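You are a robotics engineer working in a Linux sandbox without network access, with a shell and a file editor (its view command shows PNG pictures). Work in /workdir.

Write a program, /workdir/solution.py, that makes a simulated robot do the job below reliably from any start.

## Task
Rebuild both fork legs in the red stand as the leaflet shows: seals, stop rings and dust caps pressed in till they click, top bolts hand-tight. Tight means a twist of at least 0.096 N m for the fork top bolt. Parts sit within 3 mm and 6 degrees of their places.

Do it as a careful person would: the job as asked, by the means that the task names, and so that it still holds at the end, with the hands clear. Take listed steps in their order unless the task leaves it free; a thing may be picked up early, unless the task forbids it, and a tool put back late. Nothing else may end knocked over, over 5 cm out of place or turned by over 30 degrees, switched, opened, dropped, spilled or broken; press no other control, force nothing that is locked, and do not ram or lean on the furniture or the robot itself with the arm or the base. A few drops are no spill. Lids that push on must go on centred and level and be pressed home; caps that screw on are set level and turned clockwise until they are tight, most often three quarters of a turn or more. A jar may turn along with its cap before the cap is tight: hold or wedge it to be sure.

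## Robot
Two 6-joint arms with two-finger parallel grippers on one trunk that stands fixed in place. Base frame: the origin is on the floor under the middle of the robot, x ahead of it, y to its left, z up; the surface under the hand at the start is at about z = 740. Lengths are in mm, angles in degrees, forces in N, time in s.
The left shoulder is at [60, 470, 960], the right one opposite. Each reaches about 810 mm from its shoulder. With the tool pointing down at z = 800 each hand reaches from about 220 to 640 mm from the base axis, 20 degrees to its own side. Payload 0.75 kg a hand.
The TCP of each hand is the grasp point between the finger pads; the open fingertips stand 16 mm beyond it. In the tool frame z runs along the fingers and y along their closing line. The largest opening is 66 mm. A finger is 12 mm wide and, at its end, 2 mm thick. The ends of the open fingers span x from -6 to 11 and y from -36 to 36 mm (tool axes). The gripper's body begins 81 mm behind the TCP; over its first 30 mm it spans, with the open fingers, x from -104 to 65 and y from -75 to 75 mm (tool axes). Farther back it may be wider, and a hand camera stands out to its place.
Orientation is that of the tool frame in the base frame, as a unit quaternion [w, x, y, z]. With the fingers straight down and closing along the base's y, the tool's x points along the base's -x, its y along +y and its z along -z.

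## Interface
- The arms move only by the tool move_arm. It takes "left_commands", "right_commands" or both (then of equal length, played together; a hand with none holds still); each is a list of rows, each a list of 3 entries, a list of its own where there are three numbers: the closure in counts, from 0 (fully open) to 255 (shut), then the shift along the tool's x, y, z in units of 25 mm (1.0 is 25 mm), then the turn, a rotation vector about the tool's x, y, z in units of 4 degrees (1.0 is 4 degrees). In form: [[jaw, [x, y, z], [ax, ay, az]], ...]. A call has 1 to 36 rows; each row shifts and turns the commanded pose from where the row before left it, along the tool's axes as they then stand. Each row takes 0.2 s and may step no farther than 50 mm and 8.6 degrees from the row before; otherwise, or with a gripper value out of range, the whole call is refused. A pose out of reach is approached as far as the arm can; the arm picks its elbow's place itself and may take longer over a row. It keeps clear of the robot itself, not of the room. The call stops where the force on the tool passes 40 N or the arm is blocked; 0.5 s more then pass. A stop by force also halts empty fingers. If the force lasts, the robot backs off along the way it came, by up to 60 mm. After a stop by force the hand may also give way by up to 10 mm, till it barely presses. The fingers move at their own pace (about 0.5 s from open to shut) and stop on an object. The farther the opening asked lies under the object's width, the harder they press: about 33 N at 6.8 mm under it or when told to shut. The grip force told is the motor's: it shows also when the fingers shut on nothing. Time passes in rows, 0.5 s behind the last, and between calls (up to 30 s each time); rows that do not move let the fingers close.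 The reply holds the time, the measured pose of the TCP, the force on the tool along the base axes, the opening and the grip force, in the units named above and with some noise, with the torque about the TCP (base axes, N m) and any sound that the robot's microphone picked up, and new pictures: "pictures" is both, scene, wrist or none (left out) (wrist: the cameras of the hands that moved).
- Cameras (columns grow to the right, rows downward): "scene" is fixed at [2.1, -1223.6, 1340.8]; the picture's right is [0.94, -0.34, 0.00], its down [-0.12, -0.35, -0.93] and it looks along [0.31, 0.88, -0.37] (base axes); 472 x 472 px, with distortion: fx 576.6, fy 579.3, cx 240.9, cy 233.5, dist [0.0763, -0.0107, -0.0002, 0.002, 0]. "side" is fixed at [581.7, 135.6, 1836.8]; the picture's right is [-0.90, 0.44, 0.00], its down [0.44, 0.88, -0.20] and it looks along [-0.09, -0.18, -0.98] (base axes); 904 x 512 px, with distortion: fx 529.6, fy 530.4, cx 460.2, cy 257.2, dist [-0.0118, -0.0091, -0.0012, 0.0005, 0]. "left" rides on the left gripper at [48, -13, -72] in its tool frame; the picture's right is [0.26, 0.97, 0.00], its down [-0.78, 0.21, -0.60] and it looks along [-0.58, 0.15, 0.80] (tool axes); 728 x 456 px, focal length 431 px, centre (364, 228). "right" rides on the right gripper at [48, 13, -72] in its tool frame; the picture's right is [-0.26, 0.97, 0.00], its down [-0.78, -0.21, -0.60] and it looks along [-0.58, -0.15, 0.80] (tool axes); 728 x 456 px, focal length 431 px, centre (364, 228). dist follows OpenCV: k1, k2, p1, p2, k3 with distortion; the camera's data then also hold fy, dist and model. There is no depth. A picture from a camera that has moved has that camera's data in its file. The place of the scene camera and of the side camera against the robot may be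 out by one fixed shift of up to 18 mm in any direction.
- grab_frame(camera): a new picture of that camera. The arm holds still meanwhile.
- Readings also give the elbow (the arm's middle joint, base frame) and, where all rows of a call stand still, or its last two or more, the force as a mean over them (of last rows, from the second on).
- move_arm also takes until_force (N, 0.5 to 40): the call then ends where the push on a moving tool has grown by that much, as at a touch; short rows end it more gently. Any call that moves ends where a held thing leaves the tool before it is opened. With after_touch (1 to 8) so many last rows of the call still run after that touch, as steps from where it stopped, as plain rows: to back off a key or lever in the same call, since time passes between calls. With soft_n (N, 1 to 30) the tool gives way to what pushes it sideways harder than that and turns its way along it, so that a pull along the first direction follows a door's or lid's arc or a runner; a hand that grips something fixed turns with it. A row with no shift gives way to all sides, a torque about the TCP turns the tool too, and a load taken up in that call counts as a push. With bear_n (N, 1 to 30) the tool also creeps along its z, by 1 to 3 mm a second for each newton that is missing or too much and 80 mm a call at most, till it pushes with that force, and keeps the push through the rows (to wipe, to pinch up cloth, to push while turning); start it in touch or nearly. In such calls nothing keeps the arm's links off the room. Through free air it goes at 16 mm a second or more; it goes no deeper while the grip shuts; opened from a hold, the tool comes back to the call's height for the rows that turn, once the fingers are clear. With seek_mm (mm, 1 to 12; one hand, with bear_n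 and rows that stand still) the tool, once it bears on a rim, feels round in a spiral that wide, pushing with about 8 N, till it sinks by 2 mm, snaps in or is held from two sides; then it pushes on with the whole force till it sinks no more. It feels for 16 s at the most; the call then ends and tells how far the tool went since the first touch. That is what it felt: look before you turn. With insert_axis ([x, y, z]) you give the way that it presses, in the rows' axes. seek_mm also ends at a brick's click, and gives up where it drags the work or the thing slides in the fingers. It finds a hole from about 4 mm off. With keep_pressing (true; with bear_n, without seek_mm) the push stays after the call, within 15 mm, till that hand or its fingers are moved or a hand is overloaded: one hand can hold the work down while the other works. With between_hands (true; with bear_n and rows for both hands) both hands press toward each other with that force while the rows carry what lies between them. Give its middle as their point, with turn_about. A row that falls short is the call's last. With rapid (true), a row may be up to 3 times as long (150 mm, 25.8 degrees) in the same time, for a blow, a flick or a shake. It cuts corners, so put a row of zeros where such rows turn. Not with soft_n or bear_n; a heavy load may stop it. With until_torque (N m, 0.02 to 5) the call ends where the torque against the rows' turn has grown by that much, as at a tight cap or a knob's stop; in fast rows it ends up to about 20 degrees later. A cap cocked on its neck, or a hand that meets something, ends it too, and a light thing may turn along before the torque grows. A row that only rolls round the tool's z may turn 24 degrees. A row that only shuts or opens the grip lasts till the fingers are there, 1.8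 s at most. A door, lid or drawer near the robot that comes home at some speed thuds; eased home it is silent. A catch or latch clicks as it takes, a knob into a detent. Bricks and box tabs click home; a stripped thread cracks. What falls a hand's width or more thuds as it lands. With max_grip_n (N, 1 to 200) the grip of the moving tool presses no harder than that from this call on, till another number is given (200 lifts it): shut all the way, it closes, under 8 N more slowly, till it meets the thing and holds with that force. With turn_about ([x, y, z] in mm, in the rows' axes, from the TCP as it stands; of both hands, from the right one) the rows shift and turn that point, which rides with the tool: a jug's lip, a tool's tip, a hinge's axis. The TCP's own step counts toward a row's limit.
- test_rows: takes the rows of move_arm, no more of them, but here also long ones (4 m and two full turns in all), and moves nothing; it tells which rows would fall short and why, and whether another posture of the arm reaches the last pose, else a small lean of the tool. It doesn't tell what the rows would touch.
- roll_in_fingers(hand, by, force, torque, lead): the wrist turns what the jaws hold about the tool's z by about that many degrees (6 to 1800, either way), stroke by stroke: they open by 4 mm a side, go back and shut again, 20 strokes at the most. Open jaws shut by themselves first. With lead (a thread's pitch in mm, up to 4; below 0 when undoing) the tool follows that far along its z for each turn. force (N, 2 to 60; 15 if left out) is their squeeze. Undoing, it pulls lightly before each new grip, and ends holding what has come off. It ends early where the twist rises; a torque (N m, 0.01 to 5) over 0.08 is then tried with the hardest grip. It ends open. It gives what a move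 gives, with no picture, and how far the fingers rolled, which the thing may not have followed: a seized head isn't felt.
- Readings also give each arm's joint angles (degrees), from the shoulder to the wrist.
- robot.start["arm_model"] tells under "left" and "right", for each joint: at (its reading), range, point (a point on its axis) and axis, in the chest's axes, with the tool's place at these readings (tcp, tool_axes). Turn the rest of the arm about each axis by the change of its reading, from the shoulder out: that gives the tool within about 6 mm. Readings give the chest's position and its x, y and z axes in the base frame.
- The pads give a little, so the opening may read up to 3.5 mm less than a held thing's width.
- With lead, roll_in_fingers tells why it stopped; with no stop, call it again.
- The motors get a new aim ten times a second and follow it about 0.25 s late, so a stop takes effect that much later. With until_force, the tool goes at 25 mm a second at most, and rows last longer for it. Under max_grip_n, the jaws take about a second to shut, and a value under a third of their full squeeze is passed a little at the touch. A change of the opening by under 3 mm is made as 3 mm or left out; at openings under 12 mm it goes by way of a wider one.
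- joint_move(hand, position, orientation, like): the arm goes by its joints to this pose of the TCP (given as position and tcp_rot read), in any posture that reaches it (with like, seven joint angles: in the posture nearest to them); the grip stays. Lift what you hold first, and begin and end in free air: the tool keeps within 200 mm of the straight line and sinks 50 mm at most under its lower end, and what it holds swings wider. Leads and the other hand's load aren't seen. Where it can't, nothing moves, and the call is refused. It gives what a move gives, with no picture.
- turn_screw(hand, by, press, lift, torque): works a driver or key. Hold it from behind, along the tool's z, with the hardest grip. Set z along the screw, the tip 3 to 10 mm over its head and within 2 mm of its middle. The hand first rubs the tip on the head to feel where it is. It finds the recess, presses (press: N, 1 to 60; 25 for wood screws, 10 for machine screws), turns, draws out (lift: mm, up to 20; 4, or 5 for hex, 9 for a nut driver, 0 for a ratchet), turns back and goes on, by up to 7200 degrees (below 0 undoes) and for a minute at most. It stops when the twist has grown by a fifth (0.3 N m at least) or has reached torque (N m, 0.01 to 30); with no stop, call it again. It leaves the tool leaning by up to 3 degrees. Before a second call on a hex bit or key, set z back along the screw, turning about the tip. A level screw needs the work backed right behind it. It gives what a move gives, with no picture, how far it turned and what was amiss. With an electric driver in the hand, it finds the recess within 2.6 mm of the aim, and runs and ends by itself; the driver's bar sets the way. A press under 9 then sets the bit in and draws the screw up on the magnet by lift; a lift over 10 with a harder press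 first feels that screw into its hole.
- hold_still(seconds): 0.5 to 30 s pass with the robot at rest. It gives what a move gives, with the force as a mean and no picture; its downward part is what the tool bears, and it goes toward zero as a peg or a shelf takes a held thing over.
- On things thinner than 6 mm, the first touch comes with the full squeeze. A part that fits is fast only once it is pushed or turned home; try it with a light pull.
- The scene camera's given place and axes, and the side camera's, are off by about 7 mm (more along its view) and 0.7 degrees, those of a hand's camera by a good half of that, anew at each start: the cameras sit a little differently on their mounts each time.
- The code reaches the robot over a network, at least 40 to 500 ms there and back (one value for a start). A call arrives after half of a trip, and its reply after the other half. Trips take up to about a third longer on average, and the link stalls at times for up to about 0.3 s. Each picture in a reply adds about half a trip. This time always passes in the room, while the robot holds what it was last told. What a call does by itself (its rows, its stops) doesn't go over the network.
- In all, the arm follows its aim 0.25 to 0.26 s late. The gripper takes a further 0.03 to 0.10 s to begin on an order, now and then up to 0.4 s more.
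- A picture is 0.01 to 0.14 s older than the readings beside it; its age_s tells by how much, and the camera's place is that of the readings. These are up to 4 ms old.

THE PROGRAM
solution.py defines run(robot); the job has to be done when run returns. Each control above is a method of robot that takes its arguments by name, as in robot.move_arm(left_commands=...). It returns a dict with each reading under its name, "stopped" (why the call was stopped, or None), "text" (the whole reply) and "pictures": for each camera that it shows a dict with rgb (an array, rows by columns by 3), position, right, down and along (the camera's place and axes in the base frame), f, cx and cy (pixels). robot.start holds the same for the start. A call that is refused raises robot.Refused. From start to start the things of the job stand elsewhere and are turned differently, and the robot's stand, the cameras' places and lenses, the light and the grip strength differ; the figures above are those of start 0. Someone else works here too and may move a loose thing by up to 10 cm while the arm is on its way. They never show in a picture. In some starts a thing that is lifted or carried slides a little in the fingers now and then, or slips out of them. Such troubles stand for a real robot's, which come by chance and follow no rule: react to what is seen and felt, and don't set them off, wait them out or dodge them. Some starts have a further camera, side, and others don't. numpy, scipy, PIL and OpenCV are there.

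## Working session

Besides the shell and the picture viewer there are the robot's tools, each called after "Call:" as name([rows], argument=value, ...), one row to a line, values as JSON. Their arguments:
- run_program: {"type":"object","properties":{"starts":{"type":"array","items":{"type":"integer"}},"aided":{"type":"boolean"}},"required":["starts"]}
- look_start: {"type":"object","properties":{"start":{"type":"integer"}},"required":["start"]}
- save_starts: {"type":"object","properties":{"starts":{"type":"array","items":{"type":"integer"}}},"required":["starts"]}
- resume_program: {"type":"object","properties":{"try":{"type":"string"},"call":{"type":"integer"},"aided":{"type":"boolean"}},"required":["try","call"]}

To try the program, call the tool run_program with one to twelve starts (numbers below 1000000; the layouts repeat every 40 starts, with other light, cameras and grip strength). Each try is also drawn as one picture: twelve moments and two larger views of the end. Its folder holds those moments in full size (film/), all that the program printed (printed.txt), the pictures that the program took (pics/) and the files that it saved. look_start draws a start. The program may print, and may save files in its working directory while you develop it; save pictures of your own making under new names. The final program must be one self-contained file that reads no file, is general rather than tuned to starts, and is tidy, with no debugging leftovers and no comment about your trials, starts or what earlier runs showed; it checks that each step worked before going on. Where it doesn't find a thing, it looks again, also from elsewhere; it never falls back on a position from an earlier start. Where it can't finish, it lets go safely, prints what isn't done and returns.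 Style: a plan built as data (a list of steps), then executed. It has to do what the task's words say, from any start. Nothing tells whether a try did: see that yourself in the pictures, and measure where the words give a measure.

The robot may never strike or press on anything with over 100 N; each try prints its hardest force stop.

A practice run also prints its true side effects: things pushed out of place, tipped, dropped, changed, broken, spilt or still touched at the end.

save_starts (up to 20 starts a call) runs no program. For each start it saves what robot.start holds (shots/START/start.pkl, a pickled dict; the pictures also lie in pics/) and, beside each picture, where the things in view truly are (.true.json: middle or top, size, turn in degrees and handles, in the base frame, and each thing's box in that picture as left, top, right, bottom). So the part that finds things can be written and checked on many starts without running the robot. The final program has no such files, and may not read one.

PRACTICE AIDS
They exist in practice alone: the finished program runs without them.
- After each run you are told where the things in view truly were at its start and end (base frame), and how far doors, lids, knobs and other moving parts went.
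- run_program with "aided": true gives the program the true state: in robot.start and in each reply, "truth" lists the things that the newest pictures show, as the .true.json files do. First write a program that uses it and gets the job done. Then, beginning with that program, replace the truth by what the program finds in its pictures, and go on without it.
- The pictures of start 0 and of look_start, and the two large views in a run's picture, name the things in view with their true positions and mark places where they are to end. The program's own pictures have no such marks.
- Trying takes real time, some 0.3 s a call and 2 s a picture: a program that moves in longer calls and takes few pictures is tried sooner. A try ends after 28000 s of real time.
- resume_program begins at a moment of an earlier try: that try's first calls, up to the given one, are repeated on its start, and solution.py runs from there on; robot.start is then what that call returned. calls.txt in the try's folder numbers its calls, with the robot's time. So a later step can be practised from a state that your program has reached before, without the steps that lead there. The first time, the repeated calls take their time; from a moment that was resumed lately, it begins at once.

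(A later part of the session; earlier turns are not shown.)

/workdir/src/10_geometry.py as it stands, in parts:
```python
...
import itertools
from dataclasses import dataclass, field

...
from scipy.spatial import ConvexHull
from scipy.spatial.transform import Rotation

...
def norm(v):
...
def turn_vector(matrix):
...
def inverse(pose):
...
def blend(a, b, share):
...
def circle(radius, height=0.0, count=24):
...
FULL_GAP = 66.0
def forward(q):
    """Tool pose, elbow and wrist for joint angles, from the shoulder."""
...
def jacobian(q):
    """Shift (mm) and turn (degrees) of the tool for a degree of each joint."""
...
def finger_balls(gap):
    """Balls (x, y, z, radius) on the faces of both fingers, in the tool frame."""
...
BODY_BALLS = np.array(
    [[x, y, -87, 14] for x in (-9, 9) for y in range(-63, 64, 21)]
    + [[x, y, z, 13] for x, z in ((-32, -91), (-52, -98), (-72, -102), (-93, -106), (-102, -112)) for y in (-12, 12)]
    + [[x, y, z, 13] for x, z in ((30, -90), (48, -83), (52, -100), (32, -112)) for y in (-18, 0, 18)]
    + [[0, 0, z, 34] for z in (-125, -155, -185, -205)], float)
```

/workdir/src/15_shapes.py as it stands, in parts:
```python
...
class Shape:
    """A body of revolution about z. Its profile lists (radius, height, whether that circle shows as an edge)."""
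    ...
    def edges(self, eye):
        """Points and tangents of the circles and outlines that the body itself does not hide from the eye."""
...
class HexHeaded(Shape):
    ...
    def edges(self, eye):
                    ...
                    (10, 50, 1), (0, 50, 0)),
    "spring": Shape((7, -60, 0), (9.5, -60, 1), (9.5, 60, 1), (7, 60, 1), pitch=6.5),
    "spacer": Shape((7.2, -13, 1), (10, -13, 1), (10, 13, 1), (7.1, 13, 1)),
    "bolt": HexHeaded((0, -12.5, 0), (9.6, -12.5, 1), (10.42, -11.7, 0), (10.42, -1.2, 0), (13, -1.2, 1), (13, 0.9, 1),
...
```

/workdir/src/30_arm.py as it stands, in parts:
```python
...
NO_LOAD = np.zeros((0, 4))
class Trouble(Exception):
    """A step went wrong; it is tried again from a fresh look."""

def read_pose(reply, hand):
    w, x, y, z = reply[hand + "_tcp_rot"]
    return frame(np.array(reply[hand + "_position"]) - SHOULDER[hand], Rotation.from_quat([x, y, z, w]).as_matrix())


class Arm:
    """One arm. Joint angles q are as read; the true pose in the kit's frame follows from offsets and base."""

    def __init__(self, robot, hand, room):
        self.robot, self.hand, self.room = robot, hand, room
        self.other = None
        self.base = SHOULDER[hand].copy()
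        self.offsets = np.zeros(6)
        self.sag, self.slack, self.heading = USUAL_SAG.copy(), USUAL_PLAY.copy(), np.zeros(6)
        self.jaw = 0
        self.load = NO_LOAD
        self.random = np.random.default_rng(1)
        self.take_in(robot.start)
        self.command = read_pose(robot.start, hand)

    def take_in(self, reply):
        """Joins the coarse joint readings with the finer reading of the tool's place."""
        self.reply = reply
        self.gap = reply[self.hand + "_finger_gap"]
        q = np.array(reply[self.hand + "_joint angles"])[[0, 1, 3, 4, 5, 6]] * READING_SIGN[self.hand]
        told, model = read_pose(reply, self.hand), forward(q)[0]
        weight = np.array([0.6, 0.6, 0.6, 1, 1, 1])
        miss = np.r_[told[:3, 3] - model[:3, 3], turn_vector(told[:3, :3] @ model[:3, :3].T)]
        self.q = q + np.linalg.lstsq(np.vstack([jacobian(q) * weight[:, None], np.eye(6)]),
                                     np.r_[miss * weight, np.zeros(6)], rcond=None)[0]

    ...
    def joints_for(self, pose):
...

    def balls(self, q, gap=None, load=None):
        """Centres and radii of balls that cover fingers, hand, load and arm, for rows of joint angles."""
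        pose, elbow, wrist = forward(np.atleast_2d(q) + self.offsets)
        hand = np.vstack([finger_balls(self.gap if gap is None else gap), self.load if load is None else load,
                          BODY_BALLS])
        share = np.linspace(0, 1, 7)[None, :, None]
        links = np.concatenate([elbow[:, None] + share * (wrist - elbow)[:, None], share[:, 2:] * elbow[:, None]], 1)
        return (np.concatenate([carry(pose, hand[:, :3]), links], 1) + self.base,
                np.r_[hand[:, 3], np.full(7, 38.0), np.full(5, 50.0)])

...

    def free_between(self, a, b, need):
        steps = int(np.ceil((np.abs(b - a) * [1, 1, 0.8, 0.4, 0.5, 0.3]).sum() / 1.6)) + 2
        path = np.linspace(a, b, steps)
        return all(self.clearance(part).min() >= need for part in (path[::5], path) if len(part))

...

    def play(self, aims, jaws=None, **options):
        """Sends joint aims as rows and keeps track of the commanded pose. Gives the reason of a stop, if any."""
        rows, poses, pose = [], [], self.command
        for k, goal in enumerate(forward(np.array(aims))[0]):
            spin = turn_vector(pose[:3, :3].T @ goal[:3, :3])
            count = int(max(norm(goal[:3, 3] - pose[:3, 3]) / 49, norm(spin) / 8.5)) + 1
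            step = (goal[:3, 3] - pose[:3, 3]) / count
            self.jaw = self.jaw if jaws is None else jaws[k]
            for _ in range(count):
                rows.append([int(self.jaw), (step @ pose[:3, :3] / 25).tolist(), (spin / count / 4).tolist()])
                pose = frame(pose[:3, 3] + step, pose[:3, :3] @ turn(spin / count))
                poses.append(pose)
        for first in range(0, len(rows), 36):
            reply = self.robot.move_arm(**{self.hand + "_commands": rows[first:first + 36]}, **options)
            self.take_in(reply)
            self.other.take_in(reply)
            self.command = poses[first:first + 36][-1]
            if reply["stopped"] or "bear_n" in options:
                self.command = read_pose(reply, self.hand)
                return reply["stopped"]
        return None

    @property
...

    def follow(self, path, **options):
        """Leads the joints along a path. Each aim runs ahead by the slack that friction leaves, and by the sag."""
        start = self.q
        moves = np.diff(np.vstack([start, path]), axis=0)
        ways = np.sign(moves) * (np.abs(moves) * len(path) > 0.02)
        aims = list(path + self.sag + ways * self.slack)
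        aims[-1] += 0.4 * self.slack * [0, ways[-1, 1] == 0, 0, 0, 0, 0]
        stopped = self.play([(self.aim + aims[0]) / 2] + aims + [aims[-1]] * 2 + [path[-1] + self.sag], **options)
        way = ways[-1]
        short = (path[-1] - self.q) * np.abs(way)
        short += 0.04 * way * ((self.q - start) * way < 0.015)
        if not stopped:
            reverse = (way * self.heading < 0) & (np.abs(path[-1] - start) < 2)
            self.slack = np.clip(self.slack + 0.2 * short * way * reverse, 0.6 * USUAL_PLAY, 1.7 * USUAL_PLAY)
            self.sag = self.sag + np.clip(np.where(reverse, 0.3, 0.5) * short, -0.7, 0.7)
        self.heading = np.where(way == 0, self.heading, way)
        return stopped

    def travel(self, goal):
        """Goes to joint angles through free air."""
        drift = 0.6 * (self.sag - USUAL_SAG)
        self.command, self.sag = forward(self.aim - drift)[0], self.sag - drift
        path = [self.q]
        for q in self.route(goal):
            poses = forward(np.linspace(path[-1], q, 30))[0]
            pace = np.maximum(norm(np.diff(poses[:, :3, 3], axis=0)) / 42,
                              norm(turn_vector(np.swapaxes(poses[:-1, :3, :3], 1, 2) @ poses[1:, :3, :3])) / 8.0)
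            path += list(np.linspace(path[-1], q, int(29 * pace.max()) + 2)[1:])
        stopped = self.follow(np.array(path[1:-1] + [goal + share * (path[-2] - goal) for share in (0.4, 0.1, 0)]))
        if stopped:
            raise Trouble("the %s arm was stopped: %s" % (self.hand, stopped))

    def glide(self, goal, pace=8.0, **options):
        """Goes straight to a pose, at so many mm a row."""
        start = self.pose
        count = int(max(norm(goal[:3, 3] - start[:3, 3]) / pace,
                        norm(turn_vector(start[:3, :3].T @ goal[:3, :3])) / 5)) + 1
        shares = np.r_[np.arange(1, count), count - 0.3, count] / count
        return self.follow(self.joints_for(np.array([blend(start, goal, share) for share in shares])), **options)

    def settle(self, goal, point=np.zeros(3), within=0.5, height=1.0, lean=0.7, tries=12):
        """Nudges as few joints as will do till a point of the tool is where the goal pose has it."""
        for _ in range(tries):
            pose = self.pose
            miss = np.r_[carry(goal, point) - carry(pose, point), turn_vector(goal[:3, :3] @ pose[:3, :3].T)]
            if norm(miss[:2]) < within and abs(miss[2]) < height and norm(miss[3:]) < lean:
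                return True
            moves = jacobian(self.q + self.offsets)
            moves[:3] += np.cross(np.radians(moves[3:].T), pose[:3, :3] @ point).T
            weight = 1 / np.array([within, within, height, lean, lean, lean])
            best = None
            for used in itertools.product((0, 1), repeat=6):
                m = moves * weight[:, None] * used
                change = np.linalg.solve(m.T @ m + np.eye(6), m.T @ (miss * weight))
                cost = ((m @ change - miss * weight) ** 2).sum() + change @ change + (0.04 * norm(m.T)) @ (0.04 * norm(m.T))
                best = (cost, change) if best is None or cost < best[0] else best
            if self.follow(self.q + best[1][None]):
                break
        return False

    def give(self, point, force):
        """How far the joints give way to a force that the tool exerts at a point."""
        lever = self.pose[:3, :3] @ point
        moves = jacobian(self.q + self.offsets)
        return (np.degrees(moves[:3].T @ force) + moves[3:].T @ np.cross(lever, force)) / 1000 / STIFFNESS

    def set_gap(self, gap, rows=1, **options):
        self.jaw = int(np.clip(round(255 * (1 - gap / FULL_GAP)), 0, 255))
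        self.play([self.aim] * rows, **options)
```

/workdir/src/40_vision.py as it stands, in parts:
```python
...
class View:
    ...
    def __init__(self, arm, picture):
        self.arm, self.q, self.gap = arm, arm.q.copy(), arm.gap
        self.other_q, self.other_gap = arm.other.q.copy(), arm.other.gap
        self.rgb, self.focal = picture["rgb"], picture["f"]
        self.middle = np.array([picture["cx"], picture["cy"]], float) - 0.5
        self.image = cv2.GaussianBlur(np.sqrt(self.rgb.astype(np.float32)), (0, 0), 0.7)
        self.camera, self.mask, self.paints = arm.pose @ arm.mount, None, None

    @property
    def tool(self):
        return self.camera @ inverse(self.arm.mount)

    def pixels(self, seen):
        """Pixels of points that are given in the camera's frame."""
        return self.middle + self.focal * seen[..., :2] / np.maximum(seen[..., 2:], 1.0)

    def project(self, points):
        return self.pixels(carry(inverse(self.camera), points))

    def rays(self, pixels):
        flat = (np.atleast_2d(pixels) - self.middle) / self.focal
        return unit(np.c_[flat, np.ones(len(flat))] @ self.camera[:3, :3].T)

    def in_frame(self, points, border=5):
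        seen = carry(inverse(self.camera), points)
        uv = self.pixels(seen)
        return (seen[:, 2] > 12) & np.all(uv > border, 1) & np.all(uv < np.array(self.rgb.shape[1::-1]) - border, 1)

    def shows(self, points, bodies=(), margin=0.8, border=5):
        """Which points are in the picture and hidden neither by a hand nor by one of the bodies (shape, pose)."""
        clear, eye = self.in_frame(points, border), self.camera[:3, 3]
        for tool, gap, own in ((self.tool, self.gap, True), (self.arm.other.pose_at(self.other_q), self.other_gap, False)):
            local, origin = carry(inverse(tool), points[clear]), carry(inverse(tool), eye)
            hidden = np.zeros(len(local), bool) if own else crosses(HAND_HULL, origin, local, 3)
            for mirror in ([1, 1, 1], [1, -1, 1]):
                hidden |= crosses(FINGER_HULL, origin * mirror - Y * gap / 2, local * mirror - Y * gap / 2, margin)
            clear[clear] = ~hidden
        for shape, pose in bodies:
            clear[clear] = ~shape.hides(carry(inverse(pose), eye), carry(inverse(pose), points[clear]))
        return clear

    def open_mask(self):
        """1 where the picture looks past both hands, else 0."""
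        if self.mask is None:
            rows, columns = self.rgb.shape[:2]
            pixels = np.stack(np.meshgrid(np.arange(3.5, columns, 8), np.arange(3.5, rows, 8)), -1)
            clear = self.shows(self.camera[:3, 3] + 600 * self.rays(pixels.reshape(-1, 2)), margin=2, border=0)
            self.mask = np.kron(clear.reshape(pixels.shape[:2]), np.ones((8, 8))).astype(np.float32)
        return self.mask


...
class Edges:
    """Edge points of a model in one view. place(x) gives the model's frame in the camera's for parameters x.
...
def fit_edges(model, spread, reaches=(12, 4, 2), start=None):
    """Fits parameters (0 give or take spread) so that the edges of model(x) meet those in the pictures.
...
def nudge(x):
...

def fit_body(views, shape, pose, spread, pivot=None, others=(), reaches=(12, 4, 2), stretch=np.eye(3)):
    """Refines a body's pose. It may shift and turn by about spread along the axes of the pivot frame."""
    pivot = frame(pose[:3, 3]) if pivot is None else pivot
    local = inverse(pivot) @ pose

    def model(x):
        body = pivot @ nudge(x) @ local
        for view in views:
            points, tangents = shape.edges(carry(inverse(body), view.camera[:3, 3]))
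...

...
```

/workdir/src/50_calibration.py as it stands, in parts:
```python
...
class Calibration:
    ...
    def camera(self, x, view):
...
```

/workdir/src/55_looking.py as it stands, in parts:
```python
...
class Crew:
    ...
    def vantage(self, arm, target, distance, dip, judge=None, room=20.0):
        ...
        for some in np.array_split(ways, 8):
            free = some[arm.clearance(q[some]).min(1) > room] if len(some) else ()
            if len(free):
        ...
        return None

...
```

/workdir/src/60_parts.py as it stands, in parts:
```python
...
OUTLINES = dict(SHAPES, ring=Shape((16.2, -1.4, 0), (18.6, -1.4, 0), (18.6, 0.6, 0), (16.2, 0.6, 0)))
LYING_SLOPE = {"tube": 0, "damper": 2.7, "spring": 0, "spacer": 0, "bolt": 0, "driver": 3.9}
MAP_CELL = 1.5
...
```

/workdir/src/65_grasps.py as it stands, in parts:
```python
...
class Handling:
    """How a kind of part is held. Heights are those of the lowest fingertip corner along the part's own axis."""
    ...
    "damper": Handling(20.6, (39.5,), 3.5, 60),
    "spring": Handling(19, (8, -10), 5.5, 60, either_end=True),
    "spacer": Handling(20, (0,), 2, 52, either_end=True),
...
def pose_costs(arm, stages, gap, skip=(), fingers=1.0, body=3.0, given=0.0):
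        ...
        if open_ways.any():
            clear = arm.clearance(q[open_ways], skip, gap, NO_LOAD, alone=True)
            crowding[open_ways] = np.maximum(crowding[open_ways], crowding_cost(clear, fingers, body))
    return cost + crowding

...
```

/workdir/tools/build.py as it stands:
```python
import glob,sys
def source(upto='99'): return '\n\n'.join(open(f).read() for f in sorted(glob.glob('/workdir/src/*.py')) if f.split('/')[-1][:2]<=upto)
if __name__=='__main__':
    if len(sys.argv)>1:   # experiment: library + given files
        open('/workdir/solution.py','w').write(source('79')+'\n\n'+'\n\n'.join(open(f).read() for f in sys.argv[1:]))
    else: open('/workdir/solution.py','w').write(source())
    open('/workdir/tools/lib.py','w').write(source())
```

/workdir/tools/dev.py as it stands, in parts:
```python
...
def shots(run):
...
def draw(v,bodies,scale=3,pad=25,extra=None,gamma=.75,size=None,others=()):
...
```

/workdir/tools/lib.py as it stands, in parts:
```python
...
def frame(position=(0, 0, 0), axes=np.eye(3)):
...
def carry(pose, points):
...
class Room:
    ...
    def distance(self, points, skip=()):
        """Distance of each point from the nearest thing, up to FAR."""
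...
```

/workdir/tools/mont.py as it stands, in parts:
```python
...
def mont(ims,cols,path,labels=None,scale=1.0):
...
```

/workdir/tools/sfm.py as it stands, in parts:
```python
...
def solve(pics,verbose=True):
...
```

View /workdir/view/a.png

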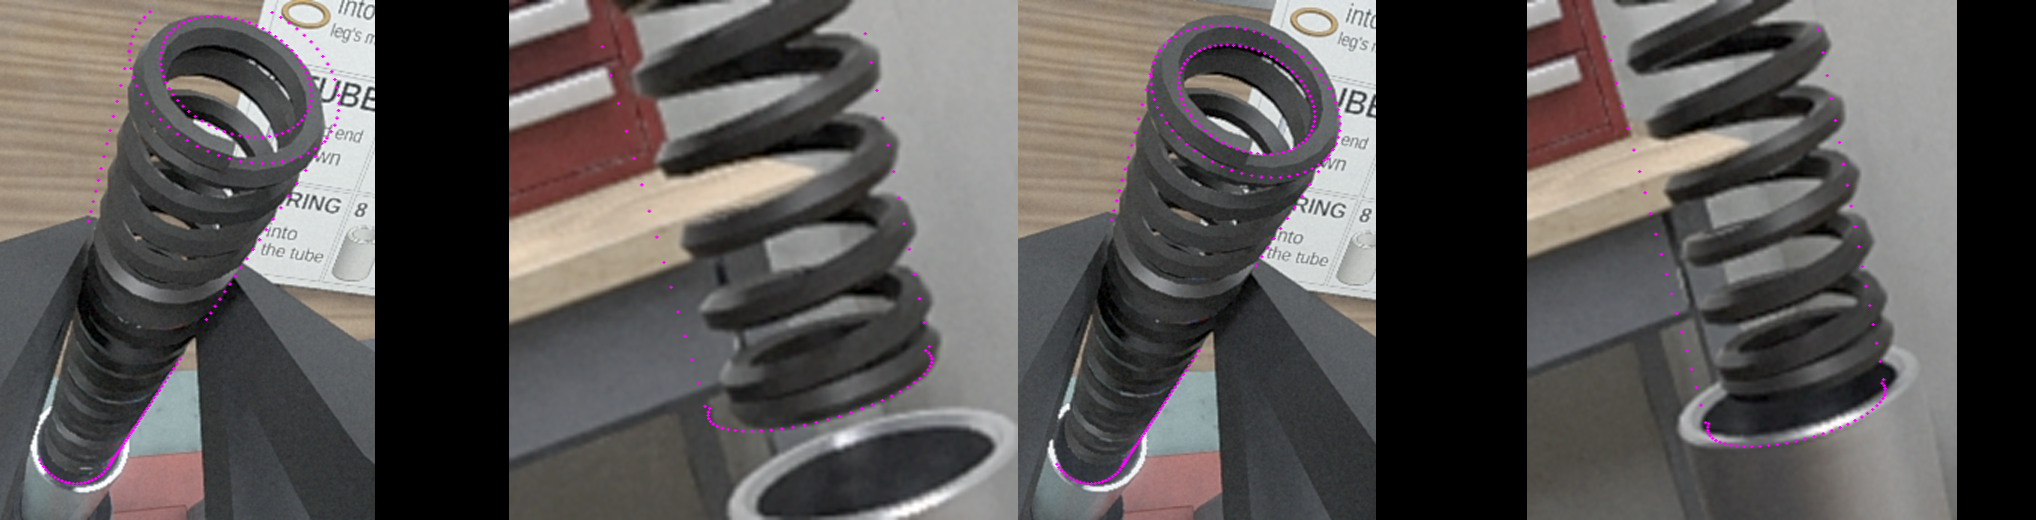

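```bash
cd /workdir && cat > /tmp/a.py <<'EOF'
exec(open('/workdir/tools/dev.py').read())
V=shots('031_start0'); ims=[]
for i,c in ((6,(464,60,1133)),(8,(467,61,1127))):
    P=frame(c); T=V[i].s['bodies'][1]
    for r,ri,pitch in ((8.7,6.5,9),(8.9,6.6,9),(9.1,6.8,9),(9.3,7,9),(9.0,6.7,7.5)):
        S=Shape((ri,-60,0),(r,-60,1),(r,60,1),(ri,60,1),pitch=pitch)
        Q,sh,n=fit_body(V[i:i+2],S,P,[1,1,.6,1,1,.01],reaches=(20,8,4,2)); print(i,r,carry(Q,[0,0,-60]),Q[:3,3],Q[:3,2]*57.3,round(sh,2),n)
    ims+=[draw(v,[(S,Q)],size=480) for v in V[i:i+2]]
mont(ims,4,'/workdir/view/a.png')
EOF
OMP_NUM_THREADS=1 timeout 500 python3 /tmp/a.py
```

```text
6 8.7 [ 464.01   59.06 1073.21] [ 463.73   59.51 1133.21] [-0.27  0.43 57.3 ] 0.5 174
6 8.9 [ 463.47   60.39 1073.11] [ 462.96   60.19 1133.11] [-0.49 -0.19 57.3 ] 0.63 199
6 9.1 [ 463.87   60.11 1073.31] [ 464.15   59.62 1133.3 ] [ 0.28 -0.47 57.3 ] 0.6 177
6 9.3 [ 463.75   60.55 1073.18] [ 464.19   59.71 1133.18] [ 0.41 -0.8  57.29] 0.57 158
6 9.0 [ 464.12   60.1  1073.09] [ 463.39   59.97 1133.08] [-0.69 -0.12 57.3 ] 0.62 193
8 8.7 [ 466.48   59.87 1067.7 ] [ 466.28   60.9  1127.69] [-0.19  0.98 57.29] 0.52 157
8 8.9 [ 467.28   58.67 1066.95] [ 465.85   60.51 1126.9 ] [-1.37  1.75 57.26] 0.59 194
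8 9.1 [ 466.78   59.21 1067.97] [ 466.6    60.11 1127.96] [-0.17  0.86 57.29] 0.59 173
8 9.3 [ 466.68   59.58 1067.99] [ 466.66   60.33 1127.99] [-0.01  0.71 57.3 ] 0.56 157
8 9.0 [ 467.1    58.96 1067.66] [ 466.     60.48 1127.63] [-1.05  1.45 57.27] 0.66 206
```

View /workdir/view/a.png

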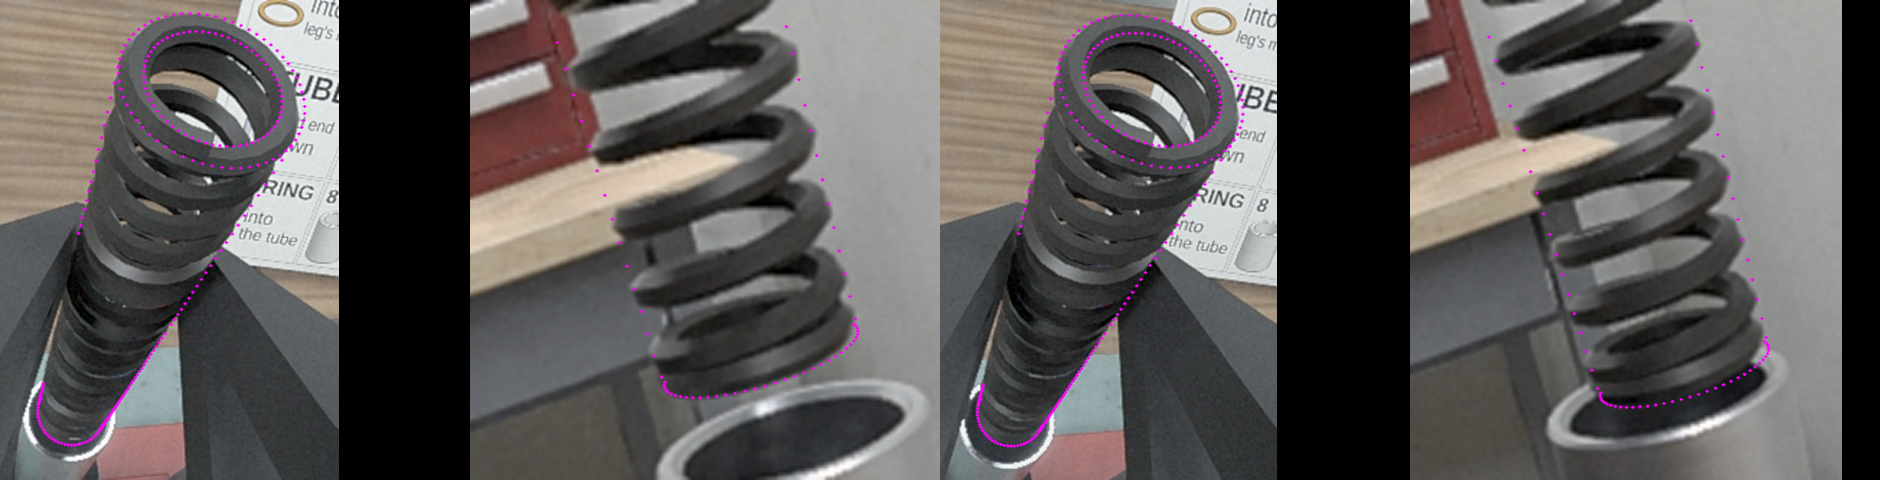

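```bash
cd /workdir && python3 - <<'EOF'
s=open('src/15_shapes.py').read()
a=s.index('    "spring": Shape('); b=s.index('    "spacer": Shape(')
s=s[:a]+'    "spring": Shape((6.8, -59.4, 0), (8.5, -60, 1), (9, -59, 0), (9, 59.2, 1), (8.5, 60, 0), (6.8, 59.4, 1), pitch=7.5),\n'+s[b:]
open('src/15_shapes.py','w').write(s)

s=open('src/40_vision.py').read()
a=s.index('def fit_body(')
s=s[:a]+'''def body_edges(view, shape, pose, others, place, stretch=np.eye(3)):
    """The edges of a body at a pose that the view shows, but for those right before the lens."""
    eye = carry(inverse(pose), view.camera[:3, 3])
    points, tangents = shape.edges(eye)
    points = points @ stretch
    clear = view.shows(carry(pose, points), others) & (norm(points - eye) > 50)
    return Edges(view, points[clear], tangents[clear], place, shape.pitch)


def fit_body(views, shape, pose, spread, pivot=None, others=(), reaches=(12, 4, 2), stretch=np.eye(3)):
    """Refines a body's pose. It may shift and turn by about spread along the axes of the pivot frame."""
    pivot = frame(pose[:3, 3]) if pivot is None else pivot
    local = inverse(pivot) @ pose

    def model(x):
        for view in views:
            ahead = inverse(view.camera) @ pivot
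            yield body_edges(view, shape, pivot @ nudge(x) @ local, others,
                             lambda y, ahead=ahead: ahead @ nudge(y) @ local, stretch)

    x, share, count = fit_edges(model, spread, reaches)
    return pivot @ nudge(x) @ local, share, count
'''
open('src/40_vision.py','w').write(s)

s=open('src/30_arm.py').read()
s=s.replace('''def read_pose(reply, hand):''','''def jaw_for(gap):
    return int(np.clip(round(255 * (1 - gap / FULL_GAP)), 0, 255))


def read_pose(reply, hand):''')
s=s.replace('''        self.jaw = 0
        self.load = NO_LOAD
''','''        self.jaw, self.clicks = 0, 0
        self.held, self.claims = None, []
''')
s=s.replace('''    """One arm. Joint angles q are as read; the true pose in the kit's frame follows from offsets and base."""
''','''    """One arm. Joint angles q are as read; the true pose in the kit's frame follows from offsets and base.

    held is the part in its fingers, with the pose in the tool's frame. claims are postures that it is about to take.
    """
''')
s=s.replace('''        self.reply = reply
        self.gap =''','''        self.clicks += any(sound in reply.get("text", "") for sound in ("snap", "click"))
        self.reply = reply
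        self.gap =''')
a=s.index("    def balls(self"); b=s.index("    def free_between")
s=s[:a]+'''    @property
    def load(self):
        if self.held is None:
            return NO_LOAD
        shape = self.held.shape
        points = np.vstack([circle(shape.radius, z, 8) for z in np.linspace(shape.bottom, shape.top, 2 + int(shape.length / 14))])
        return np.c_[carry(self.held.pose, points), np.zeros(len(points))]

    def balls(self, q, gap=None, loaded=True):
        """Centres and radii of balls that cover fingers, load, hand and arm, for rows of joint angles."""
        pose, elbow, wrist = forward(np.atleast_2d(q) + self.offsets)
        hand = np.vstack([finger_balls(self.gap if gap is None else gap), self.load if loaded else NO_LOAD, BODY_BALLS])
        share = np.linspace(0, 1, 7)[None, :, None]
        links = np.concatenate([elbow[:, None] + share * (wrist - elbow)[:, None], share[:, 2:] * elbow[:, None]], 1)
        return (np.concatenate([carry(pose, hand[:, :3]), links], 1) + self.base,
                np.r_[hand[:, 3], np.full(7, 38.0), np.full(5, 50.0)])

    def apart(self, q, their_q):
        """For rows of joint angles, the room between this arm and the other one in any of its given postures."""
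        def thinned(arm, rows):
            centres, radii = arm.balls(rows)
            used = (radii > 5) | (np.arange(len(radii)) % 5 == 0)
            return centres[:, used], radii[used]

        (centres, radii), (theirs, their_radii) = thinned(self, q), thinned(self.other, their_q)
        between = cdist(centres.reshape(-1, 3), theirs.reshape(-1, 3)) - np.tile(their_radii, len(theirs))
        return (between.min(1).reshape(centres.shape[:2]) - radii).min(1)

    def clearance(self, q):
        """For rows of joint angles, the room that the arm has; from the other arm it keeps somewhat more."""
        centres, radii = self.balls(q)
        return np.minimum((self.room.distance(centres) - radii).min(1),
                          self.apart(q, np.array([self.other.q] + self.other.claims)) - 10)

'''+s[b:]
s=s.replace('''            if reply["stopped"] or "bear_n" in options:
                self.command = read_pose(reply, self.hand)
                return reply["stopped"]
        return None
''','''            if reply["stopped"]:
                self.command = read_pose(reply, self.hand)
                if "left the tool" in reply["stopped"] and self.held:
                    raise Trouble("the %s slipped out of the %s hand" % (self.held.kind, self.hand))
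                return reply["stopped"]
        return None
''')
s=s.replace('''    def follow(self, path, **options):
        """Leads the joints along a path. Each aim runs ahead by the slack that friction leaves, and by the sag."""
''','''    def follow(self, path, touching=False, **options):
        """Leads the joints along a path. Each aim runs ahead by the slack that friction leaves, and by the sag.

        In free air both are learnt from what falls short, and a stop is a trouble. In touch a stop is told instead.
        """
''')
s=s.replace('''        if not stopped:
            reverse =''','''        if not touching:
            if stopped:
                raise Trouble("the %s arm was stopped: %s" % (self.hand, stopped))
            reverse =''')
s=s.replace('''        stopped = self.follow(np.array(path[1:-1] + [goal + share * (path[-2] - goal) for share in (0.4, 0.1, 0)]))
        if stopped:
            raise Trouble("the %s arm was stopped: %s" % (self.hand, stopped))
''','''        self.follow(np.array(path[1:-1] + [goal + share * (path[-2] - goal) for share in (0.4, 0.1, 0)]))
''')
s=s.replace('''        return self.follow(self.joints_for(np.array([blend(start, goal, share) for share in shares])), **options)
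''','''        path = self.joints_for(np.array([blend(start, goal, share) for share in shares]))
        if np.abs(np.diff(np.vstack([self.q, path]), axis=0)).max() > 25 or path[:, 2].min() < 14:
            raise Trouble("the %s arm cannot go straight to its goal" % self.hand)
        return self.follow(path, **options)
''')
a=s.index("    def settle(self"); b=s.index("    def give(self")
s=s[:a]+'''    def settle(self, goal, point=np.zeros(3), within=0.5, height=1.0, lean=0.7, tries=10):
        """Nudges as few joints as will do till a point of the tool is where the goal pose has it, or something is in the way."""
        sag, weight = self.sag, 1 / np.array([within, within, height, lean, lean, lean])
        for left in range(tries, -1, -1):
            pose = self.pose
            miss = np.r_[carry(goal, point) - carry(pose, point), turn_vector(goal[:3, :3] @ pose[:3, :3].T)]
            if norm(miss[:2]) < within and abs(miss[2]) < height and norm(miss[3:]) < lean:
                return True
            if np.abs(self.sag - sag).max() > 1.1:
                self.sag = sag
                self.play([self.q + sag])
                return False
            moves = jacobian(self.q + self.offsets)
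            moves[:3] += np.cross(np.radians(moves[3:].T), pose[:3, :3] @ point).T
            best = None
            for used in itertools.product((0, 1), repeat=6):
                m = moves * weight[:, None] * used
                change = np.linalg.solve(m.T @ m + np.eye(6), m.T @ (miss * weight))
                cost = ((m @ change - miss * weight) ** 2).sum() + change @ change + (0.04 * norm(m.T)) @ (0.04 * norm(m.T))
                best = (cost, change) if best is None or cost < best[0] else best
            if left:
                self.follow(self.q + best[1][None])
        return False

'''+s[b:]
s=s.replace("        self.jaw = int(np.clip(round(255 * (1 - gap / FULL_GAP)), 0, 255))\n","        self.jaw = jaw_for(gap)\n")
s=s.replace('''    def play(self, aims, jaws=None, **options):''','''    def play(self, aims, **options):''').replace('''        for k, goal in enumerate(forward(np.array(aims))[0]):''','''        for goal in forward(np.array(aims))[0]:''').replace('''            self.jaw = self.jaw if jaws is None else jaws[k]
''','')
open('src/30_arm.py','w').write(s)

s=open('src/10_geometry.py').read()
s=s.replace("from scipy.spatial.transform import Rotation","from scipy.spatial.distance import cdist\nfrom scipy.spatial.transform import Rotation").replace("from dataclasses import dataclass, field","from dataclasses import dataclass")
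open('src/10_geometry.py','w').write(s)

s=open('src/55_looking.py').read()
s=s.replace("arm.clearance(q[some]).min(1) > room","arm.clearance(q[some]) > room")
open('src/55_looking.py','w').write(s)

s=open('src/65_grasps.py').read()
s=s.replace('''            clear = arm.clearance(q[open_ways], skip, gap, NO_LOAD, alone=True)
''','''            centres, radii = arm.balls(q[open_ways], gap, loaded=False)
            clear = arm.room.distance(centres, skip) - radii
''').replace('"spring": Handling(19,','"spring": Handling(18,')
open('src/65_grasps.py','w').write(s)
s=open('src/60_parts.py').read()
s=s.replace('"bolt": 0, "driver": 3.9}','"bolt": -13, "driver": 3.9}')
open('src/60_parts.py','w').write(s)
EOF
grep -h "heard" runs/0*/log.txt | sed 's/.*\(heard[^]]*\).*/\1/' | sort | uniq -c; python3 - <<'EOF'
import pickle
s=pickle.load(open('/workdir/shots/0/start.pkl','rb')); print(s.keys()); print(s.get('text','')[:1500])
EOF
```

```text
      5 heard: snap'
      3 heard: thud'
      1 heard: thud', 'stopped in row 7 (left hand): the held thing left the tool; the commanded pose is now the measured one'
dict_keys(['stopped', 'text', 'time_s', 'left_position', 'left_tcp_rot', 'left_contact_force', 'left_torque', 'left_finger_gap', 'left_grasp_force', 'left_joint angles', 'left_elbow', 'right_position', 'right_tcp_rot', 'right_contact_force', 'right_torque', 'right_finger_gap', 'right_grasp_force', 'right_joint angles', 'right_elbow', 'chest position', 'chest axes', 'pictures', 'arm_model'])
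time_s: 0.0
left_position: [279.9, 78.9, 1065.2]
left_tcp_rot: [-0.003, 0.002, 1.0, 0.004]
left_contact_force: [-0.3, -0.6, -0.9]
left_torque: [0.02, -0.01, 0.01]
left_finger_gap: 66.0
left_grasp_force: 0.1
left_joint angles: [60.6, 18.9, 0.0, 63.4, 0.1, 98.3, 60.4]
left_elbow: [134.8, 336.0, 1225.2]
right_position: [310.9, -170.3, 1101.9]
right_tcp_rot: [-0.004, 0.0, 1.0, -0.004]
right_contact_force: [0.2, 0.1, 0.2]
right_torque: [-0.05, 0.0, 0.0]
right_finger_gap: 66.0
right_grasp_force: 0.1
right_joint angles: [50.1, 7.4, 0.0, 72.7, 0.1, 100.6, 50.0]
right_elbow: [122.9, -394.8, 1249.9]
chest position: [0.0, -0.1, 960.0]
chest axes: [[1.0, 0.0, 0.0], [0.0, 1.0, 0.0], [0.0, 0.0, 1.0]]
```

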